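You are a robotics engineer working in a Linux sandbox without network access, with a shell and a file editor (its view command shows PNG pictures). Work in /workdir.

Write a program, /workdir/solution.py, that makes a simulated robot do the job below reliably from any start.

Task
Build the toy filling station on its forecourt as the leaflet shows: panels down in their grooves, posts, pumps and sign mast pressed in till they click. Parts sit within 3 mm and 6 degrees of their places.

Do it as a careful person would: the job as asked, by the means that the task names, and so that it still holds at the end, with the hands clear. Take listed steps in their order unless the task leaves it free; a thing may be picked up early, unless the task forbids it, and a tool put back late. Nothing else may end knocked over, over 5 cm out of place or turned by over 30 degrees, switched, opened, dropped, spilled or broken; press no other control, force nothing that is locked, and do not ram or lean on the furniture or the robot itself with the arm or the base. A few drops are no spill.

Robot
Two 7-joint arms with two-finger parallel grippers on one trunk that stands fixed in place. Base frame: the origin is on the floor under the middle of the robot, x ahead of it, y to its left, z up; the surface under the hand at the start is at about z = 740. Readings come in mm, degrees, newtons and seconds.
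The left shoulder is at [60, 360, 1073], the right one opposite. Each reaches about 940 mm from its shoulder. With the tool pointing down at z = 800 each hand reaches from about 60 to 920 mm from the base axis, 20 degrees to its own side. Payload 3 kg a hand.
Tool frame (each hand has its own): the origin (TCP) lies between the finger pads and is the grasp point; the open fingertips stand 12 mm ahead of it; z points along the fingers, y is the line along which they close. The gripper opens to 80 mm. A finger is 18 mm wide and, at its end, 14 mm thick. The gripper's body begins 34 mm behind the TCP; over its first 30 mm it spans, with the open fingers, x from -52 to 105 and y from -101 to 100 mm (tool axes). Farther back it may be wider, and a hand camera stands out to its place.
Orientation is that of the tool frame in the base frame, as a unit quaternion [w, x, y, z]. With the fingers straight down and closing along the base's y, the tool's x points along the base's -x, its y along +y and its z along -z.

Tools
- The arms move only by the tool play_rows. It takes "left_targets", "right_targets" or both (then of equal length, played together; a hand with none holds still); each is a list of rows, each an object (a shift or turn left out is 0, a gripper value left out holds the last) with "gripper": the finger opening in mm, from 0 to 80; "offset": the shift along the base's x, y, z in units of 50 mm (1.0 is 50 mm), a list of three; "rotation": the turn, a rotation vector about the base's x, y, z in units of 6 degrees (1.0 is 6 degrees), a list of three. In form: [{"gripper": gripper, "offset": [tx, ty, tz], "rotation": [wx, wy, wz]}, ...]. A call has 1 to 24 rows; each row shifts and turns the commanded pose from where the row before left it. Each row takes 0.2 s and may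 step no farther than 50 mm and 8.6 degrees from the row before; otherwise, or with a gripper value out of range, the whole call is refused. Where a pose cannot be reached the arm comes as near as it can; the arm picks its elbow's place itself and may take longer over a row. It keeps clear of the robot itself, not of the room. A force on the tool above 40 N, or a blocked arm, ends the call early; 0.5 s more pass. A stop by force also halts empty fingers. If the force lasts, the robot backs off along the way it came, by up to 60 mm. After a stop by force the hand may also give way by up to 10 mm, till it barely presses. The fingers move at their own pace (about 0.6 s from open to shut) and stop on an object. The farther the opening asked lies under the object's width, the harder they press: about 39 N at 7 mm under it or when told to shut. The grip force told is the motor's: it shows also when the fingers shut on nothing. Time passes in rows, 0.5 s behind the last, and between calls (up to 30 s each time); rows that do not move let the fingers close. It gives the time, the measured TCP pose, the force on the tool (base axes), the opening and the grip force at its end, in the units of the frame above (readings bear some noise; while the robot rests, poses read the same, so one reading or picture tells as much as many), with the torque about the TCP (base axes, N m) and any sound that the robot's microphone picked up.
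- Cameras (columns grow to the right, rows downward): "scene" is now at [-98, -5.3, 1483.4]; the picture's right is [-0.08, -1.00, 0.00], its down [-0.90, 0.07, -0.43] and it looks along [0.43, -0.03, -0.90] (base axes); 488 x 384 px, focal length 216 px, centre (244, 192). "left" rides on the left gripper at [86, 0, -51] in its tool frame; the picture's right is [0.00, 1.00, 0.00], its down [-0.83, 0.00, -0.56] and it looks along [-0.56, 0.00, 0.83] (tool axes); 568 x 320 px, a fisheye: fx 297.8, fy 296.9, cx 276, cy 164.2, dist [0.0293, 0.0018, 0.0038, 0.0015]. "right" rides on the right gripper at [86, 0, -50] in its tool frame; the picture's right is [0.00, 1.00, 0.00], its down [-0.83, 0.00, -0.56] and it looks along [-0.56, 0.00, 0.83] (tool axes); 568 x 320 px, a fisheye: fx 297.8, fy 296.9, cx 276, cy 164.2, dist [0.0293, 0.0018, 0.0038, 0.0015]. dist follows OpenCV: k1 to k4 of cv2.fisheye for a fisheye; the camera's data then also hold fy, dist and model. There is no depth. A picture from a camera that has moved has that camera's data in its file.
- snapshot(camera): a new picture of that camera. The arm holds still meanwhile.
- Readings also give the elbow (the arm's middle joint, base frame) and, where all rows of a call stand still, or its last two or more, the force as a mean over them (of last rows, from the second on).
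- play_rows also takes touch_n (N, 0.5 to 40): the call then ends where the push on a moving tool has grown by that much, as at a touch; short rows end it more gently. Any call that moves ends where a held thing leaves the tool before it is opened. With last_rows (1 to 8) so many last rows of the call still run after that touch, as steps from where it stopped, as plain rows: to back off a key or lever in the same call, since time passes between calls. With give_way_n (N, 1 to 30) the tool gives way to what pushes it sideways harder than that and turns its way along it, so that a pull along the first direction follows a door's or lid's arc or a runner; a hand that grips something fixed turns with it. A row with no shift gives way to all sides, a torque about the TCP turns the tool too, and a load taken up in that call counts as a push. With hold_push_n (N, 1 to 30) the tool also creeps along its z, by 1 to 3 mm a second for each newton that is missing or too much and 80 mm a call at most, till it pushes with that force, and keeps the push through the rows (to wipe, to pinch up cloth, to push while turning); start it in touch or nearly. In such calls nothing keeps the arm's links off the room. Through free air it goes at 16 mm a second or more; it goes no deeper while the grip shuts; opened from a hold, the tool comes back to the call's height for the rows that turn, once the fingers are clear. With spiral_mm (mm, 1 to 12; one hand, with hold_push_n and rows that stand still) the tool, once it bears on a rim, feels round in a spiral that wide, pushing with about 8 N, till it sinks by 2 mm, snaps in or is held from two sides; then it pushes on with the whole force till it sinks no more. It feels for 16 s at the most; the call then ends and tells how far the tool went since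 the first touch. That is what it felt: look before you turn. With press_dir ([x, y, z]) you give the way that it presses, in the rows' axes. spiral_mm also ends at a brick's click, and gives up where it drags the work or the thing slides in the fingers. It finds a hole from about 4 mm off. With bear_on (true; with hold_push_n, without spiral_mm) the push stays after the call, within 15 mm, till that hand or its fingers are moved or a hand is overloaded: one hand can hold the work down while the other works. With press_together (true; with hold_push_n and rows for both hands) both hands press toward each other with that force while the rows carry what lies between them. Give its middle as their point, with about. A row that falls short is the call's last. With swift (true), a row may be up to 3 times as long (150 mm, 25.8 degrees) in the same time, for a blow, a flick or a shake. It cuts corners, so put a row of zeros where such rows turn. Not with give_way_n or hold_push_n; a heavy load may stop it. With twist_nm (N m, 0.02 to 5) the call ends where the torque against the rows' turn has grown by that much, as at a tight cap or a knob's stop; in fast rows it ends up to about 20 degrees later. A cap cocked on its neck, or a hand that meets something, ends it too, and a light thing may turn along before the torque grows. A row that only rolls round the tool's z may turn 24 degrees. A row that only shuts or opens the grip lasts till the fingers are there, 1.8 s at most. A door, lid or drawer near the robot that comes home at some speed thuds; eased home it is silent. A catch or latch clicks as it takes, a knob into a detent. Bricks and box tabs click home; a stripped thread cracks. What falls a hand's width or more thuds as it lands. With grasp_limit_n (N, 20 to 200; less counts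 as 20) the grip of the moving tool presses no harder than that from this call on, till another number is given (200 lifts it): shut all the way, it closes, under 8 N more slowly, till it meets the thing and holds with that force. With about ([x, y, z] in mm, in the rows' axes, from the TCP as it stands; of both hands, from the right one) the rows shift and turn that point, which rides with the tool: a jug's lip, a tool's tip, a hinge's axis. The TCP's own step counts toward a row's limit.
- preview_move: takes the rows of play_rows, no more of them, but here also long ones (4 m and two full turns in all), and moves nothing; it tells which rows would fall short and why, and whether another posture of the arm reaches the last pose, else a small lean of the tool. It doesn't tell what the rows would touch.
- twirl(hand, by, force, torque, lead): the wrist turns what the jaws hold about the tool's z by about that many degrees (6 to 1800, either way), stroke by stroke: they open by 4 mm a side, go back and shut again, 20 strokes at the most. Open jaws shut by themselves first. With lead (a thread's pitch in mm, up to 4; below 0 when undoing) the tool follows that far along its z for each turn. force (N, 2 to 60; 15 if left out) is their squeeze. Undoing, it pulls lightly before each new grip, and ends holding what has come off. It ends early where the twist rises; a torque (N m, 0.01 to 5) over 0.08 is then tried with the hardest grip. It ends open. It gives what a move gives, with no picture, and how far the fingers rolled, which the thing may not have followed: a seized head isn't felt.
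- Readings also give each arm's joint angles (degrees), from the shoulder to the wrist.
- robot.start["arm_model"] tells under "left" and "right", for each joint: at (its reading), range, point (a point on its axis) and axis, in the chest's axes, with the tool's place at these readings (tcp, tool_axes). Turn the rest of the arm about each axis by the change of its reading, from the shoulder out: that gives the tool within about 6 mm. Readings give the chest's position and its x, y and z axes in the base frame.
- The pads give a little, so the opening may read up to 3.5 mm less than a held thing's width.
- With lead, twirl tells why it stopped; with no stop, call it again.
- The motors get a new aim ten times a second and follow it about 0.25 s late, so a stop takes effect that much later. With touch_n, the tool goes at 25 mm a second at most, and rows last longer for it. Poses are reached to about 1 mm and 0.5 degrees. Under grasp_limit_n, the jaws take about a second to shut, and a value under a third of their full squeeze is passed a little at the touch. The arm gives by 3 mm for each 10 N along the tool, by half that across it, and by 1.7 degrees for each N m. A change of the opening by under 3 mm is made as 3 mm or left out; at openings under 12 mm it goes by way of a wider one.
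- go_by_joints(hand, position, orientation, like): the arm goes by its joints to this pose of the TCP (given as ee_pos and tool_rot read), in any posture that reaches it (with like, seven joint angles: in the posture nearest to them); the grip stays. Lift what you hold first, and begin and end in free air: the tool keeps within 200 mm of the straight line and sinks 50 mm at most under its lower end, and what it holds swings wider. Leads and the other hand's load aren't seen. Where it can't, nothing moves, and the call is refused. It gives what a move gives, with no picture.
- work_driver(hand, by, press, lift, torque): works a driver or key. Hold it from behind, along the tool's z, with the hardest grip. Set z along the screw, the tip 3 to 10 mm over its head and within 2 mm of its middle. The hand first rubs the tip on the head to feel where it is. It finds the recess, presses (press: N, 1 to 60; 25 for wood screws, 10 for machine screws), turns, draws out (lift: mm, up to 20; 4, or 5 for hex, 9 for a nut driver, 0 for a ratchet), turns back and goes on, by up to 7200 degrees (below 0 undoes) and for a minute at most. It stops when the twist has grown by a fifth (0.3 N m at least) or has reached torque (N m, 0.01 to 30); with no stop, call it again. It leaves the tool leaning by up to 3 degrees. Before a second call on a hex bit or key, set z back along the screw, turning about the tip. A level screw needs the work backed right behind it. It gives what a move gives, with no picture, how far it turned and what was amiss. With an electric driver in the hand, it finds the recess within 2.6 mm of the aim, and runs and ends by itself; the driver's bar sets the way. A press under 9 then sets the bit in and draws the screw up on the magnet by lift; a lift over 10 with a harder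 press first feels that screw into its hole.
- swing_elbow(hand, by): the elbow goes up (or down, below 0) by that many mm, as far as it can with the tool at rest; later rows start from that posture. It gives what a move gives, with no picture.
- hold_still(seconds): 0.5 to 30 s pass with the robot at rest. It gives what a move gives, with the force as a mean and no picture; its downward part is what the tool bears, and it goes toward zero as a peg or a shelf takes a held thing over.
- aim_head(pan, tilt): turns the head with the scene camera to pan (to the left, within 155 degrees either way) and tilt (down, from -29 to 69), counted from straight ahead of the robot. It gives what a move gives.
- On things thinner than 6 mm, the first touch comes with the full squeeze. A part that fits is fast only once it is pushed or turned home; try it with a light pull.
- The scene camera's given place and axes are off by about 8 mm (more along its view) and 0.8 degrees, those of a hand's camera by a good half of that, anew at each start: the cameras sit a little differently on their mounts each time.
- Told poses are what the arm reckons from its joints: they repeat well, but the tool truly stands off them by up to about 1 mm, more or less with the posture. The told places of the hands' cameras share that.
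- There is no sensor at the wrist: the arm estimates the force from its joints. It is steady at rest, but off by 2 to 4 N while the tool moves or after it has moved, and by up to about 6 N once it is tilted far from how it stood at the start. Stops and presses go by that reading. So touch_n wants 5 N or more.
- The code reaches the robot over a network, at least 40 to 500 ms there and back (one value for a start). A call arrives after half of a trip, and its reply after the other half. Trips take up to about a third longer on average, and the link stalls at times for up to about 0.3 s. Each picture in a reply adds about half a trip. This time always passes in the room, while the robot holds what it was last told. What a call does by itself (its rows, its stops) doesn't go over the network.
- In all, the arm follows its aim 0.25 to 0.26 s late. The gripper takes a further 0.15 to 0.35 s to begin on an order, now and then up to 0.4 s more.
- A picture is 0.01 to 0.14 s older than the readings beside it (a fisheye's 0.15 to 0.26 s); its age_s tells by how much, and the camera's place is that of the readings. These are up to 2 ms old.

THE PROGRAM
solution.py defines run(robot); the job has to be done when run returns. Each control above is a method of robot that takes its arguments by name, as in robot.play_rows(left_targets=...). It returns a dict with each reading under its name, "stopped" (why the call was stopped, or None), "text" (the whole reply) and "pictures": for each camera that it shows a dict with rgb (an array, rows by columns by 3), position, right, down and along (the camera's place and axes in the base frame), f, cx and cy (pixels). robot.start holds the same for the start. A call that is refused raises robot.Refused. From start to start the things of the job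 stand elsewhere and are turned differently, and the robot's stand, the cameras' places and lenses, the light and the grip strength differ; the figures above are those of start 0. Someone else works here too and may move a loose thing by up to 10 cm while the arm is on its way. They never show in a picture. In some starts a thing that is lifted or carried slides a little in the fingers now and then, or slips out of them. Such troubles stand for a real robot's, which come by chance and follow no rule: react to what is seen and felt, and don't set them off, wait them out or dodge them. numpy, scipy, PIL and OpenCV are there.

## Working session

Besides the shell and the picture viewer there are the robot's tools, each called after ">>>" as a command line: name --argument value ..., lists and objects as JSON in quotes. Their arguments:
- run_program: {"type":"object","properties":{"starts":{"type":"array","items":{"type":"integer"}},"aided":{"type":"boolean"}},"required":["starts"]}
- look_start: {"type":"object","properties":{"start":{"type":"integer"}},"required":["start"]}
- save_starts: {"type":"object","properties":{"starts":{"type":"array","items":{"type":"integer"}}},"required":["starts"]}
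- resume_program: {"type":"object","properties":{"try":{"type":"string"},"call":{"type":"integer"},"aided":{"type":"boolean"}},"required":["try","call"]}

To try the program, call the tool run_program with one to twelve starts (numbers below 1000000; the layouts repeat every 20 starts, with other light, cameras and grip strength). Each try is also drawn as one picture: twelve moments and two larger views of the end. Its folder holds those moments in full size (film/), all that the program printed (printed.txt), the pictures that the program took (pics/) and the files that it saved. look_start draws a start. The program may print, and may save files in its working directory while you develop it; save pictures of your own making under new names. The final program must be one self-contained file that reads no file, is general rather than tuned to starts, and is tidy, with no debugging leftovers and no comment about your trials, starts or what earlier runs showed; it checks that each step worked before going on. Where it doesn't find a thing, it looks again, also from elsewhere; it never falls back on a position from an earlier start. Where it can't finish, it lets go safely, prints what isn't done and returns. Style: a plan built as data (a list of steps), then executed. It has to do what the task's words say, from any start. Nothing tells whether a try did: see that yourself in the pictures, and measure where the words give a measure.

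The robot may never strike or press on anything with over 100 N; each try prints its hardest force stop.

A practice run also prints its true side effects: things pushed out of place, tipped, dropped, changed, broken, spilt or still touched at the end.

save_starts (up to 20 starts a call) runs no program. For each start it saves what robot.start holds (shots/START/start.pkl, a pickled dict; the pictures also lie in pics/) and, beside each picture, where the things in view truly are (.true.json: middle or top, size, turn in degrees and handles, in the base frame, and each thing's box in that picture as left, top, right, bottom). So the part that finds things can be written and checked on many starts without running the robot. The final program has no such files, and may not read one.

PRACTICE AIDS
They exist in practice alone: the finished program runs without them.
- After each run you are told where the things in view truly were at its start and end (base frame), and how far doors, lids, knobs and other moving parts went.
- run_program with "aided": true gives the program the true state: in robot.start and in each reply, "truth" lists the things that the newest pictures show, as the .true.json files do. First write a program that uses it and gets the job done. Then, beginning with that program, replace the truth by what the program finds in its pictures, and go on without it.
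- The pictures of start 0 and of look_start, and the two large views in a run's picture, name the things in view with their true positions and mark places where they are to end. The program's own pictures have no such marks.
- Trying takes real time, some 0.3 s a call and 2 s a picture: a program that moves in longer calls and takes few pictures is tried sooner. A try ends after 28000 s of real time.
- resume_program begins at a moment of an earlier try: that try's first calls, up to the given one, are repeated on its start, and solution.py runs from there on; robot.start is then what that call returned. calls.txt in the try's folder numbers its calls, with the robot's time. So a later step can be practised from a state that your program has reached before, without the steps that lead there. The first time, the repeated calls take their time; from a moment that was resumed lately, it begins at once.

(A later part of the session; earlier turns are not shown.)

```bash
cd /workdir && cat src/c_fit.py src/d_find.py
```

```text
# ---------------------------------------------------------------- fitting shapes to pictures

def tone(rgb, colour):
    """How well pixels show a colour, from 0 to 1."""
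    r, g, b = np.moveaxis(rgb, -1, 0)
    top = np.maximum(np.maximum(r, g), b) + 12.0
    if colour == "red":
        value = (r - np.maximum(g, b) - 0.6 * np.maximum(g - b, 0)) / top / 0.36
    elif colour == "green":
        value = (g - np.maximum(r, b)) / top / 0.22
    elif colour == "yellow":
        value = np.minimum(g - b, r - b) / top / 0.3
    elif colour == "blue":
        value = ((b - r) / top - 0.5) / 0.2
    else:
        value = 1.4 - (top - 12.0 - np.minimum(np.minimum(r, g), b)) / top / 0.3
    return np.clip(value, 0.0, 1.0)


class View:
    """One picture with its camera. mount is the camera's true pose in its told one."""

    def __init__(self, picture, mount=np.eye(4)):
        self.rgb = cv2.GaussianBlur(picture["rgb"].astype(np.float32), (0, 0), 0.6)
        u, _, v = np.linalg.svd(np.column_stack([picture[k] for k in ("right", "down", "along")]))
        self.told = pose(picture["position"], u @ v)
        self.pose = self.told @ mount
        self.focal = np.array([picture["f"], picture.get("fy", picture["f"])])
        self.centre = np.array([picture["cx"], picture["cy"]]) - 0.5
        self.bend = picture.get("dist")
        self.screens = []

    def project(self, points):
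        local = (points - self.pose[:3, 3]) @ self.pose[:3, :3]
        if self.bend is None:
            return local[..., :2] / np.maximum(local[..., 2:], 1.0) * self.focal + self.centre
        off = norm(local[..., :2], axis=-1) + 1e-9
        angle = np.arctan2(off, local[..., 2])
        bent = angle * np.polyval([*self.bend[::-1], 1.0], angle ** 2)
        return local[..., :2] * (bent / off)[..., None] * self.focal + self.centre

    def on_level(self, pixel, height):
        """The point at this height that a pixel shows."""
        flat = (pixel - self.centre) / self.focal
        angle = np.arctan(norm(flat)) if self.bend is None else norm(flat)
        for _ in range(0 if self.bend is None else 4):
            angle = norm(flat) / np.polyval([*self.bend[::-1], 1.0], angle ** 2)
        ray = self.pose[:3, :3] @ [*unit(flat) * np.sin(angle), np.cos(angle)]
        return self.pose[:3, 3] + ray * (height - self.pose[2, 3]) / min(ray[2], -0.05)

    def inside(self, pixels, border=3):
        limit = np.array(self.rgb.shape[1::-1]) - 1 - border
        return np.all((pixels > border) & (pixels < limit), axis=-1)

    def sample(self, pixels):
        pixels = pixels.astype(np.float32)
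        return cv2.remap(self.rgb, pixels[..., 0], pixels[..., 1], cv2.INTER_CUBIC,
                         borderMode=cv2.BORDER_REPLICATE)

    def open_to(self, points, bodies=()):
        """Tells which points lie in the picture with nothing known before them."""
        seen = self.inside(self.project(points))
        seen[seen] = in_sight(points[seen], self.pose[:3, 3], [*self.screens, *bodies])
        return seen

    def shows(self, body, others):
        """Tells whether most of a body is in the picture, and near enough to be made out."""
        points = apply(body.pose, body.shape.skin)
        return norm(body.middle - self.pose[:3, 3]) < 380 and self.open_to(points + (0, 0, 1), others).mean() > 0.7


class Body:
    """A shape at a pose."""

    def __init__(self, shape, at):
        self.shape, self.pose = shape, at

    @property
    def middle(self):
        return apply(self.pose, self.shape.middle)

    @property
    def corners(self):
        return apply(self.pose, self.shape.corners)


def in_sight(points, eye, bodies):
    """Tells which points have none of the bodies between them and the eye."""
    seen = np.ones(len(points), bool)
    for body in bodies:
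        if seen.any():
            back = inv(body.pose)
            seen[seen] = ~body.shape.hides(apply(back, points[seen]), apply(back, eye))
    return seen


def clearance(bodies, others, enough=30.0):
    """The least distance between two sets of bodies, as far as it is under enough."""
    least = enough
    for one, two in itertools.product(bodies, others):
        for a, b in ((one, two), (two, one)):
            if norm(a.middle - b.middle) < a.shape.radius + b.shape.radius + least:
                points = apply(inv(b.pose) @ a.pose, a.shape.skin)
                near = (points > b.shape.corners.min(0) - least) & (points < b.shape.corners.max(0) + least)
                least = b.shape.distance(points[near.all(1)]).min(initial=least)
    return least


def visible_edges(view, body, bodies):
    """Points on the body's edges that the view shows, in the body's frame."""
    s = body.shape
    sight = unit(apply(inv(body.pose), view.pose[:3, 3]) - s.point)
    one, two = (s.first * sight).sum(1), (s.second * sight).sum(1)
    flat = s.rounded < 0
    outline = ~flat & ((one > 0) != (two > 0))
    crease = (s.rounded == 0) & (one > 0.15) & (two > 0.15)
    outward = unit(np.cross(s.tangent, sight))
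    side = np.where(flat[:, None], s.second, s.first + s.second)
    outward *= np.sign((outward * side).sum(1))[:, None]
    point = s.point + np.maximum(s.rounded, 0)[:, None] * (outward - s.first - s.second)
    end_on = np.abs((s.tangent * sight).sum(1)) > 0.93
    index = np.flatnonzero((outline | crease | (flat & (one > 0.25))) & ~end_on)
    probe = point + np.where(flat[:, None], 0.3 * s.first + 0.7 * s.second, 0.6 * outward + 0.3 * sight)
    probe += np.maximum(s.rounded, 0)[:, None] * outward * 0.5
    index = index[view.open_to(apply(body.pose, probe[index]), bodies)]
    return dict(point=point[index], tangent=s.tangent[index], outward=outward[index], line=s.line[index],
                colour=np.where(crease[index], "crease", s.colour[index]))


def find_edges(view, body, bodies, reach):
    """Looks for each visible edge point within reach pixels, across the edge."""
    edges = visible_edges(view, body, bodies)
    if not len(edges["point"]):
        return None
    pixel = view.project(apply(body.pose, edges["point"]))
    along = view.project(apply(body.pose, edges["point"] + 0.5 * edges["tangent"])) - pixel
    span = 2 * body.shape.spacing * norm(along, axis=1)
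    along = unit(along)
    across = along[:, ::-1] * (1, -1)
    beyond = view.project(apply(body.pose, edges["point"] + 0.5 * edges["outward"])) - pixel
    across *= np.sign((across * beyond).sum(1))[:, None]
    steps = np.arange(-reach - 2.5, reach + 2.6, 0.5)
    track = pixel[:, None] + steps[:, None] * across[:, None]
    profile = sum(view.sample(track + k * along[:, None]) for k in (-1, 0, 1)) / 3
    inner, outer = profile[:, :-8], profile[:, 8:]
    change = profile[:, 5:-3] - profile[:, 3:-5]
    steps = steps[4:-4]
    strength = norm(change, axis=2)
    gate = np.ones_like(strength)
    for colour in set(edges["colour"]):
        rows = edges["colour"] == colour
        contrast = (outer[rows] - inner[rows]).sum(2) / ((outer[rows] + inner[rows]).sum(2) + 40)
        if colour == "dark":
            gate[rows] = np.clip(contrast * 6, 0, 1) * (change[rows].sum(2) > 0)
        elif colour == "light":
            gate[rows] = np.clip(-contrast * 12, 0, 1) * (change[rows].sum(2) < 0)
        elif colour not in ("crease", "grey"):
            gate[rows] = np.clip(1.5 * (tone(inner[rows], colour) - tone(outer[rows], colour)), 0, 1)
    middle = strength[:, 1:-1]
    peak = (middle >= strength[:, :-2]) & (middle > strength[:, 2:]) & (gate[:, 1:-1] > 0.2)
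    score = peak * np.sqrt(middle) * gate[:, 1:-1] * np.exp(-(steps[1:-1] / reach) ** 2)
    rows, best = np.arange(len(score)), score.argmax(1) + 1
    before, top, after = (strength[rows, best + k] for k in (-1, 0, 1))
    offset = steps[best] + 0.25 * (before - after) / np.minimum(before - 2 * top + after, -1e-6)
    found = (score.max(1) > 0) & (top > 7)
    offset = np.where(found, offset, 0.0)
    share = 1 / np.bincount(edges["line"])[edges["line"]] + span / 30
    quality = found * np.clip(top / 25, 0, 1) * np.where(edges["colour"] == "crease", 0.5, 1.0)
    edges.update(pixel=pixel + offset[:, None] * across, across=across, offset=offset, found=found,
                 weight=quality * np.minimum(share, 1.0))
    return edges


class Freedom:
    """Lets bodies or views move together in a fit, by about sigma along and about a frame's axes.

    Without a frame each one moves in its own. shift is how far the fit has moved them.
    """

    def __init__(self, things, sigma, frame=None):
        self.things, self.sigma, self.shift = things, np.array(sigma, float), np.zeros(6)
        self.frames = {} if frame is None else {thing: inv(thing.pose) @ frame for thing in things}

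    def move(self, step):
        self.shift += step
        for thing in self.things:
            frame = self.frames.get(thing, np.eye(4))
            thing.pose = thing.pose @ frame @ twist(step) @ inv(frame)

    def effect(self, thing, points, slope):
        frame = thing.pose @ self.frames.get(thing, np.eye(4))
        arm, push = apply(inv(frame), points), slope @ frame[:3, :3]
        return np.hstack([push, np.radians(np.cross(arm, push))])


def fit(views, bodies, freedoms, reaches=(6, 3, 2), others=()):
    """Moves what is free until the bodies' edges lie on those in the pictures.

    Gives each body's agreement.
    """
    everything = [*bodies, *others]
    prior = np.concatenate([np.maximum(f.sigma, 1e-4) for f in freedoms]) ** -2.0
    for reach in reaches:
        matches = [(v, b, find_edges(v, b, everything, reach)) for v in views for b in bodies]
        matches = [m for m in matches if m[2]]
        for scale in np.array([0.8, 0.5, 0.3, 0.25]) * reach:
            moved = np.concatenate([f.shift for f in freedoms])
            matrix, vector = np.diag(prior), -prior * moved
            for view, body, e in matches:
                points = apply(body.pose, e["point"])
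                pixel = view.project(points)
                e["miss"] = ((e["pixel"] - pixel) * e["across"]).sum(1)
                slope = np.stack([((view.project(points + 0.1 * d) - pixel) * e["across"]).sum(1) / 0.1
                                  for d in np.eye(3)], axis=1)
                J = np.zeros((len(points), len(prior)))
                for i, f in enumerate(freedoms):
                    if body in f.things:
                        J[:, 6 * i:6 * i + 6] += f.effect(body, points, slope)
                    if view in f.things:
                        J[:, 6 * i:6 * i + 6] -= f.effect(view, points, slope)
                weight = e["weight"] / (1 + (e["miss"] / scale) ** 2) ** 2 / (0.15 * reach) ** 2
                matrix += J.T @ (J * weight[:, None])
                vector += J.T @ (e["miss"] * weight)
            for f, step in zip(freedoms, np.linalg.solve(matrix, vector).reshape(-1, 6)):
                f.move(step)
    return [agreement([e for _, b, e in matches if b is body]) for body in bodies]


def agreement(matches):
    """How well the edges that should show lie on edges in the pictures, from 0 to 1, and their number."""
    near = [(e["found"] * np.exp(-e["miss"] ** 2 / 1.5))[e["colour"] != "crease"] for e in matches]
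    near = np.concatenate([[], *near])
    return near.sum() / max(len(near), 1), len(near)


def best_fit(views, body, starts, sigma, reaches, others=(), frame=None):
    """Fits the body from several starting poses, leaves it at the best and gives that one's agreement."""
    tries = []
    for body.pose in starts:
        share, count = fit(views, [body], [Freedom([body], sigma, frame)], reaches, others)[0]
        tries.append((share * count / (count + 8), body.pose))
    share, body.pose = max(tries, key=lambda t: t[0])
    return share


# ---------------------------------------------------------------- finding things in pictures

def rough_forecourt(view, height):
    """Finds the grey forecourt on its blue board. Gives its pose and how alike the picture is."""
    step, half = 5.0, 100
    x, y = np.meshgrid(np.arange(-300, 1500, step), np.arange(-900, 900, step))
    pixels = view.project(np.dstack([x, y, np.full_like(x, height)]))
    red, _, blue = np.moveaxis(view.sample(pixels), -1, 0)
    blueness = (np.clip((blue - red) / (blue + 20), 0.0, 0.4) * view.inside(pixels)).astype(np.float32)
    grid = np.dstack([*np.meshgrid(*[np.arange(-half, half + 1) * step] * 2), np.zeros((2 * half + 1,) * 2)])
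    tries = []
    for angle in range(-150, -29, 3):
        local = apply(turn("z", -angle), grid)[..., :2]
        beyond = (np.abs(local - BOARD_MIDDLE) - np.divide(BOARD_SIZE, 2)).max(2)
        slab = (np.abs(local) < (115, 90)).all(2)
        kinds = (slab, (beyond < 0) & ~slab, (beyond >= 0) & (beyond < 40))
        template = sum(weight * kind / kind.sum() for weight, kind in zip((-0.5, 1.0, -0.5), kinds))
        scores = cv2.matchTemplate(blueness, template.astype(np.float32), cv2.TM_CCORR)
        _, score, _, (column, row) = cv2.minMaxLoc(scores)
        at = row + half, column + half
        tries.append((score / 0.3, shift(x[at], y[at], height) @ turn("z", angle)))
    return max(tries, key=lambda t: t[0])


def paint(view, body, colour, canvas, corner=(0, 0)):
    """Draws a body: 1 where it shows the colour, 2 where it doesn't, 3 on its labels."""
    shape, eye = body.shape, apply(inv(body.pose), view.pose[:3, 3])
    order = np.argsort([-norm(piece.mean(0) - eye) for piece in shape.pieces])
    patches = [(shape.pieces[i], 1 if shape.colours[i] == colour else 2) for i in order]
    patches += [(points, 3) for points, facing in shape.labels if (eye - points[0]) @ facing > 0]
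    for points, value in patches:
        pixels = np.round((view.project(apply(body.pose, points)) - corner) * 16).astype(np.int32)
        cv2.fillConvexPoly(canvas, cv2.convexHull(pixels), value, shift=4)
    return canvas


def sightings(view, part, known, ground, most=6):
    """Poses at which the part would explain a patch of its colour in the picture, likeliest first."""
    shown = tone(view.rgb, part.colour).astype(np.float32)
    taken = np.zeros(shown.shape, np.uint8)
    for body in known:
        if part.colour in body.shape.colours and view.inside(view.project(body.middle), -60):
            paint(view, body, part.colour, taken)
    shown[cv2.dilate(taken, np.ones((5, 5))) > 0] = 0
    mask = cv2.morphologyEx((shown > 0.5).astype(np.uint8), cv2.MORPH_CLOSE, np.ones((3, 3)))
    _, _, patches, middles = cv2.connectedComponentsWithStats(mask)
    found = []
    for (left, top, width, height, area), middle in zip(patches[1:], middles[1:]):
        spot = view.on_level(middle, ground.pose[2, 3])
        size = view.focal[0] / norm(spot - view.pose[:3, 3])
        if not 120 < area / size ** 2 < 25000 or not 0.3 < size < 6:
            continue
        half = int(part.shape.radius * size * 1.25) + 5
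        region = np.pad(shown, 2 * half)[top:top + height + 4 * half, left:left + width + 4 * half]
        for rest, angle in itertools.product(part.rests, range(0, 360, 12)):
            guess = Body(part.shape, lay(part.shape, turn("z", angle) @ rest, spot, ground))
            centre = view.project(guess.middle)
            canvas = paint(view, guess, part.colour, np.zeros((2 * half + 1,) * 2, np.uint8), centre - half)
            inside = canvas == 1
            around = (cv2.dilate(canvas, np.ones((7, 7))) > 0) & ~inside & (canvas != 3)
            template = inside / max(inside.sum(), 1) - around / max(around.sum(), 1)
            scores = cv2.matchTemplate(region, template.astype(np.float32), cv2.TM_CCORR)
            _, score, _, place = cv2.minMaxLoc(scores)
            if score > 0.45:
                there = view.on_level(np.add(place, (left, top)) - half, guess.middle[2])
                found.append((score, lay(part.shape, turn("z", angle) @ rest, there, ground)))
    best = []
    for _, at in sorted(found, key=lambda f: -f[0]):
        if len(best) < most and not any(part.is_near(at, other, 15, 30) for other in best):
            best.append(at)
    return best


def lay(shape, attitude, spot, ground):
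    """The pose of a shape that rests in this attitude, with its middle over the spot."""
    local = apply(inv(ground.pose), spot)[:2]
    on_board, on_slab = (np.abs(local - BOARD_MIDDLE) < np.divide(BOARD_SIZE, 2)).all(), (abs(local) < (115, 90)).all()
    level = ground.pose[2, 3] - SLAB * (not on_slab) - BOARD * (not on_board)
    middle = apply(attitude, shape.middle)
    return shift(*(spot - middle)[:2], level - apply(attitude, shape.corners)[:, 2].min()) @ attitude
```

>>> run_program --starts '[20,21,22,23]' --aided true

```text
start 20: the program ran to its end; ended at 30 s after 19 calls; force stops 0; side effects: none; picture: runs/014_start20/film.png
truly, at the start (base frame, mm): red door panel middle [450.0, 200.0, 782.0], turned -90.0 degrees; blue window panel middle [450.0, 300.0, 782.0], turned -90.0 degrees; yellow wall panel middle [535.0, 200.0, 782.0], turned -90.0 degrees; red shop roof middle [485.0, -409.0, 762.0], turned 171.0 degrees; black toy ramp middle [304.0, 8.0, 758.0], turned -175.0 degrees; grooved post middle [360.0, 175.0, 792.0], turned -90.0 degrees; grooved post middle [360.0, 230.0, 792.0], turned -90.0 degrees; grooved post middle [360.0, 285.0, 792.0], turned -90.0 degrees; grooved post middle [360.0, 340.0, 792.0], turned -90.0 degrees; red toy fuel pump middle [533.0, -190.0, 762.0], turned -87.0 degrees; green toy fuel pump middle [333.0, -182.0, 758.0], turned 80.0 degrees; yellow sign mast middle [489.0, -195.0, 755.0], turned -158.0 degrees; filling station leaflet middle [757.0, -16.0, 873.0], turned -98.0 degrees; toy forecourt middle [455.0, -16.0, 755.0], turned -90.0 degrees; filling station kit board middle [440.0, -30.0, 752.0], turned -90.0 degrees; red t-shirt middle [733.0, 452.0, 772.0], its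 own corners (two of the hem, then the upper outer ends) [[654.0, 447.0, 741.0], [726.0, 456.0, 741.0], [782.0, 353.0, 741.0], [678.0, 528.0, 741.0]], the middle of its top edge [816.0, 430.0, 745.0], 20% lying open
truly, at the end (base frame, mm): red door panel middle [450.0, 200.0, 782.0], turned -90.0 degrees; blue window panel middle [450.0, 300.0, 782.0], turned -90.0 degrees; yellow wall panel middle [535.0, 200.0, 782.0], turned -90.0 degrees; red shop roof middle [485.0, -409.0, 762.0], turned 171.0 degrees; black toy ramp middle [304.0, 8.0, 758.0], turned -175.0 degrees; grooved post middle [360.0, 175.0, 792.0], turned -90.0 degrees; grooved post middle [360.0, 230.0, 792.0], turned -90.0 degrees; grooved post middle [360.0, 285.0, 792.0], turned -90.0 degrees; grooved post middle [360.0, 340.0, 792.0], turned -90.0 degrees; red toy fuel pump middle [533.0, -190.0, 762.0], turned -87.0 degrees; green toy fuel pump middle [333.0, -182.0, 758.0], turned 80.0 degrees; yellow sign mast middle [489.0, -195.0, 755.0], turned -158.0 degrees; blue plug middle [487.0, 662.0, 746.0], turned -90.0 degrees; red t-shirt middle [733.0, 452.0, 772.0], its own corners (two of the hem, then the upper outer ends) [[654.0, 447.0, 741.0], [726.0, 456.0, 741.0], [782.0, 353.0, 741.0], [678.0, 528.0, 741.0]], the middle of its top edge [816.0, 430.0, 745.0], 20% lying open; blue lead middle [370.0, 685.0, 742.0]; blue plug middle [487.0, 708.0, 746.0], turned -90.0 degrees
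the forecourt was not found
Not done: post 1, post 2, post 3, post 4, yellow wall, blue window, red door, roof, sign mast, red pump, green pump, ramp
calls 19 cpu 5 wall 28

start 21: the program ran to its end; ended at 866 s after 566 calls; force stops 0; side effects: none; picture: runs/014_start21/film.png
truly, at the start (base frame, mm): red door panel middle [700.0, 250.0, 782.0], turned -90.0 degrees; blue window panel middle [700.0, 350.0, 782.0], turned -90.0 degrees; yellow wall panel middle [785.0, 250.0, 782.0], turned -90.0 degrees; red shop roof middle [591.0, -345.0, 762.0], turned 72.0 degrees; black toy ramp middle [704.0, -189.0, 758.0], turned -172.0 degrees; grooved post middle [610.0, 225.0, 792.0], turned -90.0 degrees; grooved post middle [610.0, 280.0, 792.0], turned -90.0 degrees; grooved post middle [610.0, 335.0, 792.0], turned -90.0 degrees; grooved post middle [610.0, 390.0, 792.0], turned -90.0 degrees; red toy fuel pump middle [665.0, -253.0, 758.0], turned -180.0 degrees; green toy fuel pump middle [785.0, -136.0, 758.0], turned -97.0 degrees; yellow sign mast middle [668.0, -109.0, 755.0], turned 91.0 degrees; toy forecourt middle [705.0, 34.0, 755.0], turned -90.0 degrees; filling station kit board middle [690.0, 20.0, 752.0], turned -90.0 degrees
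truly, at the end (base frame, mm): red door panel middle [710.0, 105.0, 797.0], turned -90.0 degrees; blue window panel middle [746.0, 141.0, 796.0], turned -180.0 degrees; yellow wall panel middle [782.0, 105.0, 796.0], turned -90.0 degrees; red shop roof middle [745.0, 105.0, 846.0], turned 90.0 degrees; black toy ramp middle [664.0, -103.0, 758.0], turned -90.0 degrees; grooved post middle [782.0, 70.0, 795.0], turned -90.0 degrees; grooved post middle [710.0, 142.0, 796.0], turned -90.0 degrees; grooved post middle [710.0, 70.0, 796.0], turned -90.0 degrees; red toy fuel pump middle [728.0, 10.0, 784.0], turned -90.0 degrees; green toy fuel pump middle [728.0, -46.0, 784.0], turned -90.0 degrees; yellow sign mast middle [778.0, -46.0, 805.0], turned 90.0 degrees
eld 0.98/64 moved [ 0.19 -0.14 -1.29 -0.07  0.26  0.  ] gap 27.2
   [448] vantage yaw45 lean26 d288
   [453] held 0.65/65 0.82/110 moved [ 0.38 -0.28 -0.7  -0.06  0.48 -0.11] gap 19.2
    gate h=12.8 nose [-0.04 -0.14] [ 0.17 -0.17  0.03] F [0.3 0.9 2.1] gap 19.2 
    enter h=9.5 nose [-0.02  0.04] [ 0.25 -0.09  0.02] F [-4.7  2.5 12.5] gap 19.2 
   [463] held 0.58/65 0.79/98 moved [-0.23 -0.28  0.21 -0.04  0.12 -0.13] gap 19.2
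    gate h=13.1 nose [0.16 0.07] [-0.19 -0.16 -0.34] F [-0.1  1.1  1.9] gap 19.2 
    enter h=4.4 nose [-0.32  0.06] [-0.19 -0.16 -0.34] F [0.3 0.  6. ] gap 19.2 
    down h=1.7 nose [-0.11 -0.04] [-0.19 -0.16 -0.34] F [ 0.4 -0.3  3.8] gap 19.2 
   [470] play_rows stopped=None heard=snap
    home h=0.8 nose [-0.37 -0.05] [-0.11  0.08 -0.27] F [-0.6 -0.6  7.6] gap 19.2 
   sits 0.77 [-0.05 -0.11  0.52  0.08 -0.17  0.08]
green pump 710.3
   [477] route 4.9s r w63.4 at[-0. -8. 22.] lean0 yaw84 c3.2+0.0 -> l w27.9 at[ 0.  1. 48.] lean20 yaw0 c2.1+1.1 meet [ 686. -130.  932.]
   [488] route 3.0s  -> l w27.9 at[ 0.  1. 48.] lean20 yaw0 c2.1+1.1 meet [ 686. -130.  933.]
   [495] held 0.82/126 moved [ 0.25 -0.01 -0.42  0.09  0.7   0.1 ] gap 63.0
   [507] go_by_joints left None [727.   -46.22 983.55] [ 26.  39.  10.  80. -24.  47.  47.]
   [509] vantage yaw105 lean26 d288
   [514] held 0.84/101 0.61/76 moved [-0.49  0.02  0.4   0.19 -0.91  0.06] gap 27.5
    gate h=13.5 nose [ 0.08 -0.24] [-0.26  0.31  0.33] F [-1.1 -2.   1.6] gap 27.5 
    enter h=3.7 nose [ 0.38 -0.1 ] [-0.26  0.31  0.33] F [ 0.2 -3.3  2.1] gap 27.5 
    down h=1.8 nose [ 0.18 -0.09] [-0.26  0.31  0.33] F [-0.2 -2.5  2.8] gap 27.5 
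   [521] play_rows stopped=None heard=snap
    home h=0.5 nose [ 0.08 -0.37] [-0.84  0.31  0.33] F [-2.4 -1.   4.6] gap 27.5 
   sits 0.75 [-0.09 -0.31  0.23 -0.32  0.    0.47]
ramp 800.3
   [528] route 1.3s r w63.6 at[27.  0. 14.] lean0 yaw8 c0.2+0.0 -> r w63.6 at[27.  0. 14.] lean0 yaw90 c0.1+0.1 
   [544] vantage yaw-45 lean26 d318
   [549] held 0.52/74 0.72/124 moved [-1.01  0.82  0.03  0.   -0.51  0.07] gap 63.4
    gate h=17.6 nose [-0.08 -0.11] [-0.17  0.4   0.26] F [-0.6 -0.4  0. ] gap 63.4 
    enter h=8.9 nose [-0.1   0.29] [-0.17  0.4   0.26] F [-0.3 -0.3  0.8] gap 63.4 
    down h=2.0 nose [-0.01 -0.11] [-0.17  0.4   0.26] F [0.2 0.4 2.1] gap 63.4 
    home h=0.5 nose [-0.25  0.23] [-0.01  0.56  0.26] F [0.1 0.9 4. ] gap 63.4 
   sits 0.71 [-0.1   0.28  0.42 -0.21  0.43  0.36]
The filling station is built.
calls 566 cpu 102 wall 897

start 22: the program ran to its end; ended at 754 s after 373 calls; force stops 0; side effects: fs court on the floor; fs post on the floor; fs post on the floor; fs post on the floor; picture: runs/014_start22/film.png
truly, at the start (base frame, mm): red door panel middle [600.0, 250.0, 782.0], turned -90.0 degrees; blue window panel middle [600.0, 350.0, 782.0], turned -90.0 degrees; yellow wall panel middle [685.0, 250.0, 782.0], turned -90.0 degrees; red shop roof middle [704.0, -347.0, 762.0], turned -56.0 degrees; black toy ramp middle [426.0, -217.0, 758.0], turned 99.0 degrees; grooved post middle [510.0, 225.0, 792.0], turned -90.0 degrees; grooved post middle [510.0, 280.0, 792.0], turned -90.0 degrees; grooved post middle [510.0, 335.0, 792.0], turned -90.0 degrees; grooved post middle [510.0, 390.0, 792.0], turned -90.0 degrees; red toy fuel pump middle [549.0, -252.0, 758.0], turned -44.0 degrees; green toy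 fuel pump middle [549.0, -152.0, 758.0], turned -178.0 degrees; yellow sign mast middle [658.0, -242.0, 755.0], turned -175.0 degrees; toy forecourt middle [605.0, 34.0, 755.0], turned -90.0 degrees; filling station kit board middle [590.0, 20.0, 752.0], turned -90.0 degrees; filling station leaflet middle [902.0, 71.0, 873.0], turned -95.0 degrees
truly, at the end (base frame, mm): red door panel middle [585.0, 274.0, 761.0], turned -144.0 degrees; blue window panel middle [602.0, 357.0, 783.0], turned -90.0 degrees; yellow wall panel middle [686.0, 299.0, 783.0], turned -90.0 degrees; red shop roof middle [704.0, -347.0, 762.0], turned -56.0 degrees; black toy ramp middle [426.0, -217.0, 758.0], turned 99.0 degrees; grooved post middle [97.0, 387.0, 48.0], turned -11.0 degrees; grooved post middle [168.0, 372.0, 48.0], turned -11.0 degrees; grooved post middle [82.0, 316.0, 48.0], turned 78.0 degrees; grooved post middle [510.0, 390.0, 792.0], turned -90.0 degrees; red toy fuel pump middle [549.0, -252.0, 758.0], turned -44.0 degrees; green toy fuel pump middle [549.0, -152.0, 758.0], turned -178.0 degrees; yellow sign mast middle [658.0, -242.0, 755.0], turned -175.0 degrees
mmanded pose now lies on the row's line, as far along as the tool got heard=None
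   [323] route 1.4s l w16.0 at[ 0.  0. 59.] lean5 yaw-152 c0.2+0.0 -> l w16.0 at[ 0.  0. 59.] lean1 yaw180 c0.1+0.0 
   [326] route 1.6s l w16.0 at[ 0.  0. 59.] lean5 yaw-150 c0.2+0.0 -> l w16.0 at[ 0.  0. 59.] lean1 yaw180 c0.1+0.0 
   [328] refit_lying post 3 0.50 n=1 [464.68  98.08 807.58] d=157
post 3: the left arm did not get there
   [338] vantage yaw45 lean26 d288
   [343] refit_forecourt right 0.07 [ 0.88 -0.71 -0.45 -0.02  0.05 -0.33]
   [343] refit_forecourt left 0.05 [-1.32  0.69 -0.9   0.06  0.08 -0.14]
   [343] held 0.15/111 0.38/123 moved [-0.  0.  0.  0. -0.  0.] gap 20.1
post 3: it can't be made out in the fingers
   [343] detour l w16.0 at[ 0.  0. 59.] lean1 yaw-180 c0.0+0.0 -> l w16.0 at[ 0.  0. 59.] lean1 yaw-60 c0.8+0.0 [467.01  99.3  816.44]
   [348] play_rows stopped=stopped in row 5 (left hand): the force on the tool changed by as much as was asked; the commanded pose now lies on the row's line, as far along as the tool got heard=None
   [350] play_rows stopped=None heard=thud, thud
   [352] refit_lying post 3 0.00 n=1 [466.64  99.59 812.98] d=156
   [352] refit_lying post 3 0.54 n=3 [782.28 187.2  747.56] d=407
   [355] refit_lying yellow wall 0.48 n=1 [686.43 251.19 782.75] d=183
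   [366] refit_lying post 3 0.84 n=4 [437.05 363.9  755.44] d=452
   [371] refit_lying post 3 0.86 n=2 [435.85 398.11 751.41] d=229
   [371] NO ROUTE
post 3: no way was found to take hold of it
   [371] NO ROUTE
post 3: no way was found to take hold of it
   [371] NO ROUTE
post 3: no way was found to take hold of it
   [371] NO ROUTE
post 3: no way was found to take hold of it
   [371] NO ROUTE
post 3: no way was found to take hold of it
   [371] NO ROUTE
post 3: no way was found to take hold of it
   [371] NO ROUTE
post 3: no way was found to take hold of it
   [371] NO ROUTE
post 3: no way was found to take hold of it
   [371] NO ROUTE
post 3: no way was found to take hold of it
   [371] NO ROUTE
post 3: no way was found to take hold of it
   [371] NO ROUTE
post 3: no way was found to take hold of it
   [371] NO ROUTE
post 3: no way was found to take hold of it
   [371] NO ROUTE
post 3: no way was found to take hold of it
   [371] NO ROUTE
post 3: no way was found to take hold of it
   [371] NO ROUTE
post 3: no way was found to take hold of it
Not done: post 3, post 4, yellow wall, blue window, red door, roof, sign mast, red pump, green pump, ramp
calls 373 cpu 82 wall 1008

start 23: the program ran to its end; ended at 984 s after 555 calls; force stops 0; side effects: none; picture: runs/014_start23/film.png
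truly, at the start (base frame, mm): red door panel middle [500.0, 150.0, 782.0], turned -90.0 degrees; blue window panel middle [500.0, 250.0, 782.0], turned -90.0 degrees; yellow wall panel middle [585.0, 150.0, 782.0], turned -90.0 degrees; red shop roof middle [626.0, -449.0, 762.0], turned -21.0 degrees; black toy ramp middle [326.0, -241.0, 758.0], turned 21.0 degrees; grooved post middle [410.0, 125.0, 792.0], turned -90.0 degrees; grooved post middle [410.0, 180.0, 792.0], turned -90.0 degrees; grooved post middle [410.0, 235.0, 792.0], turned -90.0 degrees; grooved post middle [410.0, 290.0, 792.0], turned -90.0 degrees; red toy fuel pump middle [609.0, -243.0, 758.0], turned -122.0 degrees; green toy fuel pump middle [419.0, -253.0, 758.0], turned -76.0 degrees; yellow sign mast middle [540.0, -280.0, 755.0], turned 140.0 degrees; toy forecourt middle [505.0, -66.0, 755.0], turned -90.0 degrees; filling station kit board middle [490.0, -80.0, 752.0], turned -90.0 degrees; filling station leaflet middle [799.0, 20.0, 873.0], turned -89.0 degrees
truly, at the end (base frame, mm): red door panel middle [509.0, 6.0, 796.0], turned -90.0 degrees; blue window panel middle [544.0, 42.0, 796.0], turned 0.0 degrees; yellow wall panel middle [581.0, 6.0, 796.0], turned -89.0 degrees; red shop roof middle [544.0, 6.0, 846.0], turned 90.0 degrees; black toy ramp middle [463.0, -204.0, 758.0], turned -90.0 degrees; grooved post middle [581.0, 42.0, 796.0], turned -90.0 degrees; grooved post middle [581.0, -30.0, 796.0], turned -90.0 degrees; grooved post middle [509.0, 42.0, 796.0], turned -89.0 degrees; grooved post middle [509.0, -30.0, 796.0], turned -90.0 degrees; red toy fuel pump middle [527.0, -90.0, 784.0], turned -90.0 degrees; green toy fuel pump middle [527.0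, -146.0, 784.0], turned -90.0 degrees; yellow sign mast middle [577.0, -146.0, 805.0], turned 91.0 degrees; blue plug middle [537.0, 612.0, 746.0], turned -90.0 degrees; blue lead middle [420.0, 635.0, 742.0]; blue plug middle [537.0, 658.0, 746.0], turned -90.0 degrees; filling station kit board middle [490.0, -80.0, 752.0], turned -90.0 degrees
9/65 0.79/104 moved [ 1.44 -0.09 -0.78  0.05 -1.33 -0.02] gap 19.5
    gate h=12.7 nose [-0.17 -0.17] [ 0.01 -0.27 -0.21] F [-0.1  1.1 -0.3] gap 19.5 
    enter h=4.3 nose [ 0.15 -0.16] [ 0.09 -0.35 -0.21] F [-0.2  0.7  0. ] gap 19.5 
    down h=2.3 nose [ 0.38 -0.23] [ 0.01 -0.27 -0.21] F [-0.6  1.   1.5] gap 19.5 
   [461] play_rows stopped=None heard=snap
    home h=0.8 nose [ 0.19 -0.12] [ 0.01 -0.6  -0.21] F [-0.2 -0.7  2.9] gap 19.5 
   sits 0.7 [ 0.14 -0.06  0.77 -0.11 -0.25 -0.04]
green pump 798.0
   [468] route 9.8s r w27.9 at[ 0. -4.  9.] lean10 yaw14 c0.8+0.0 -> l w27.9 at[ 0.  1. 52.] lean10 yaw1 c2.6+0.8 meet [ 484. -231.  918.]
   [480] route 2.8s  -> l w27.9 at[ 0.  1. 52.] lean10 yaw1 c2.6+0.8 meet [ 484. -231.  918.]
   [487] held 0.80/141 moved [ 1.12 -0.26  0.97 -0.01 -1.47 -0.1 ] gap 27.4
   [499] vantage yaw135 lean26 d288
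   [504] held 0.74/103 0.71/123 moved [-0.77  0.5   1.85 -0.07  0.76  0.02] gap 27.4
    gate h=12.4 nose [-0.06  0.12] [ 0.44  0.04 -0.06] F [ 0.3 -0.3 -0.4] gap 27.4 
    enter h=5.5 nose [-0.04 -0.07] [ 0.44  0.04 -0.06] F [ 1.2 -0.3  0.6] gap 27.4 
    down h=1.7 nose [-0.03 -0.06] [ 0.44  0.04 -0.06] F [0.5 0.9 2.7] gap 27.4 
   [513] play_rows stopped=None heard=snap
    home h=0.9 nose [-0.05  0.09] [ 0.22  0.16 -0.07] F [0.6 0.4 3.7] gap 27.4 
   sits 0.76 [-0.03 -0.38  0.04 -0.27  0.08 -0.36]
ramp 907.5
   [520] route 1.4s r w63.6 at[27.  0. 14.] lean0 yaw-159 c2.5+0.0 -> r w63.6 at[27.  0. 14.] lean0 yaw91 c0.2+0.1 
ramp: the right arm can't reach there
   [522] route 1.4s r w63.6 at[27.  0. 14.] lean0 yaw21 c2.5+0.0 -> r w63.6 at[27.  0. 14.] lean0 yaw-89 c0.5+0.1 
ramp: the right arm can't reach there
   [522] route 1.6s r w63.6 at[43.  0. 14.] lean0 yaw-159 c2.6+0.0 -> r w63.6 at[43.  0. 14.] lean0 yaw91 c0.7+0.0 
   [534] vantage yaw-30 lean26 d288
   [539] refit_forecourt left 0.84 [-0.81 -1.29 -0.39  0.1  -0.12  0.15]
   [539] held 0.48/70 0.48/129 moved [ 1.15  0.43  0.21 -0.08  0.2  -0.08] gap 63.7
    gate h=16.4 nose [ 0.17 -0.06] [ 0.01 -0.43  0.29] F [ 0.4 -0.4  0.7] gap 63.7 
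    enter h=9.8 nose [0.04 0.57] [ 0.09 -0.34  0.29] F [1.5 1.1 1.1] gap 63.7 
    down h=0.7 nose [-0.16 -0.03] [ 0.01 -0.43  0.29] F [-0.1 -0.9  0.8] gap 63.7 
    home h=-0.0 nose [0.3  0.27] [ 0.01 -0.26  0.29] F [ 0.2 -1.4  2. ] gap 63.7 
   [551] refit_forecourt left 0.86 [-0.52 -1.74 -0.43  0.11 -0.07 -0.07]
   sits 0.68 [ 0.33 -0.3   0.49 -0.21  0.18 -0.33]
The filling station is built.
calls 555 cpu 100 wall 1000
```

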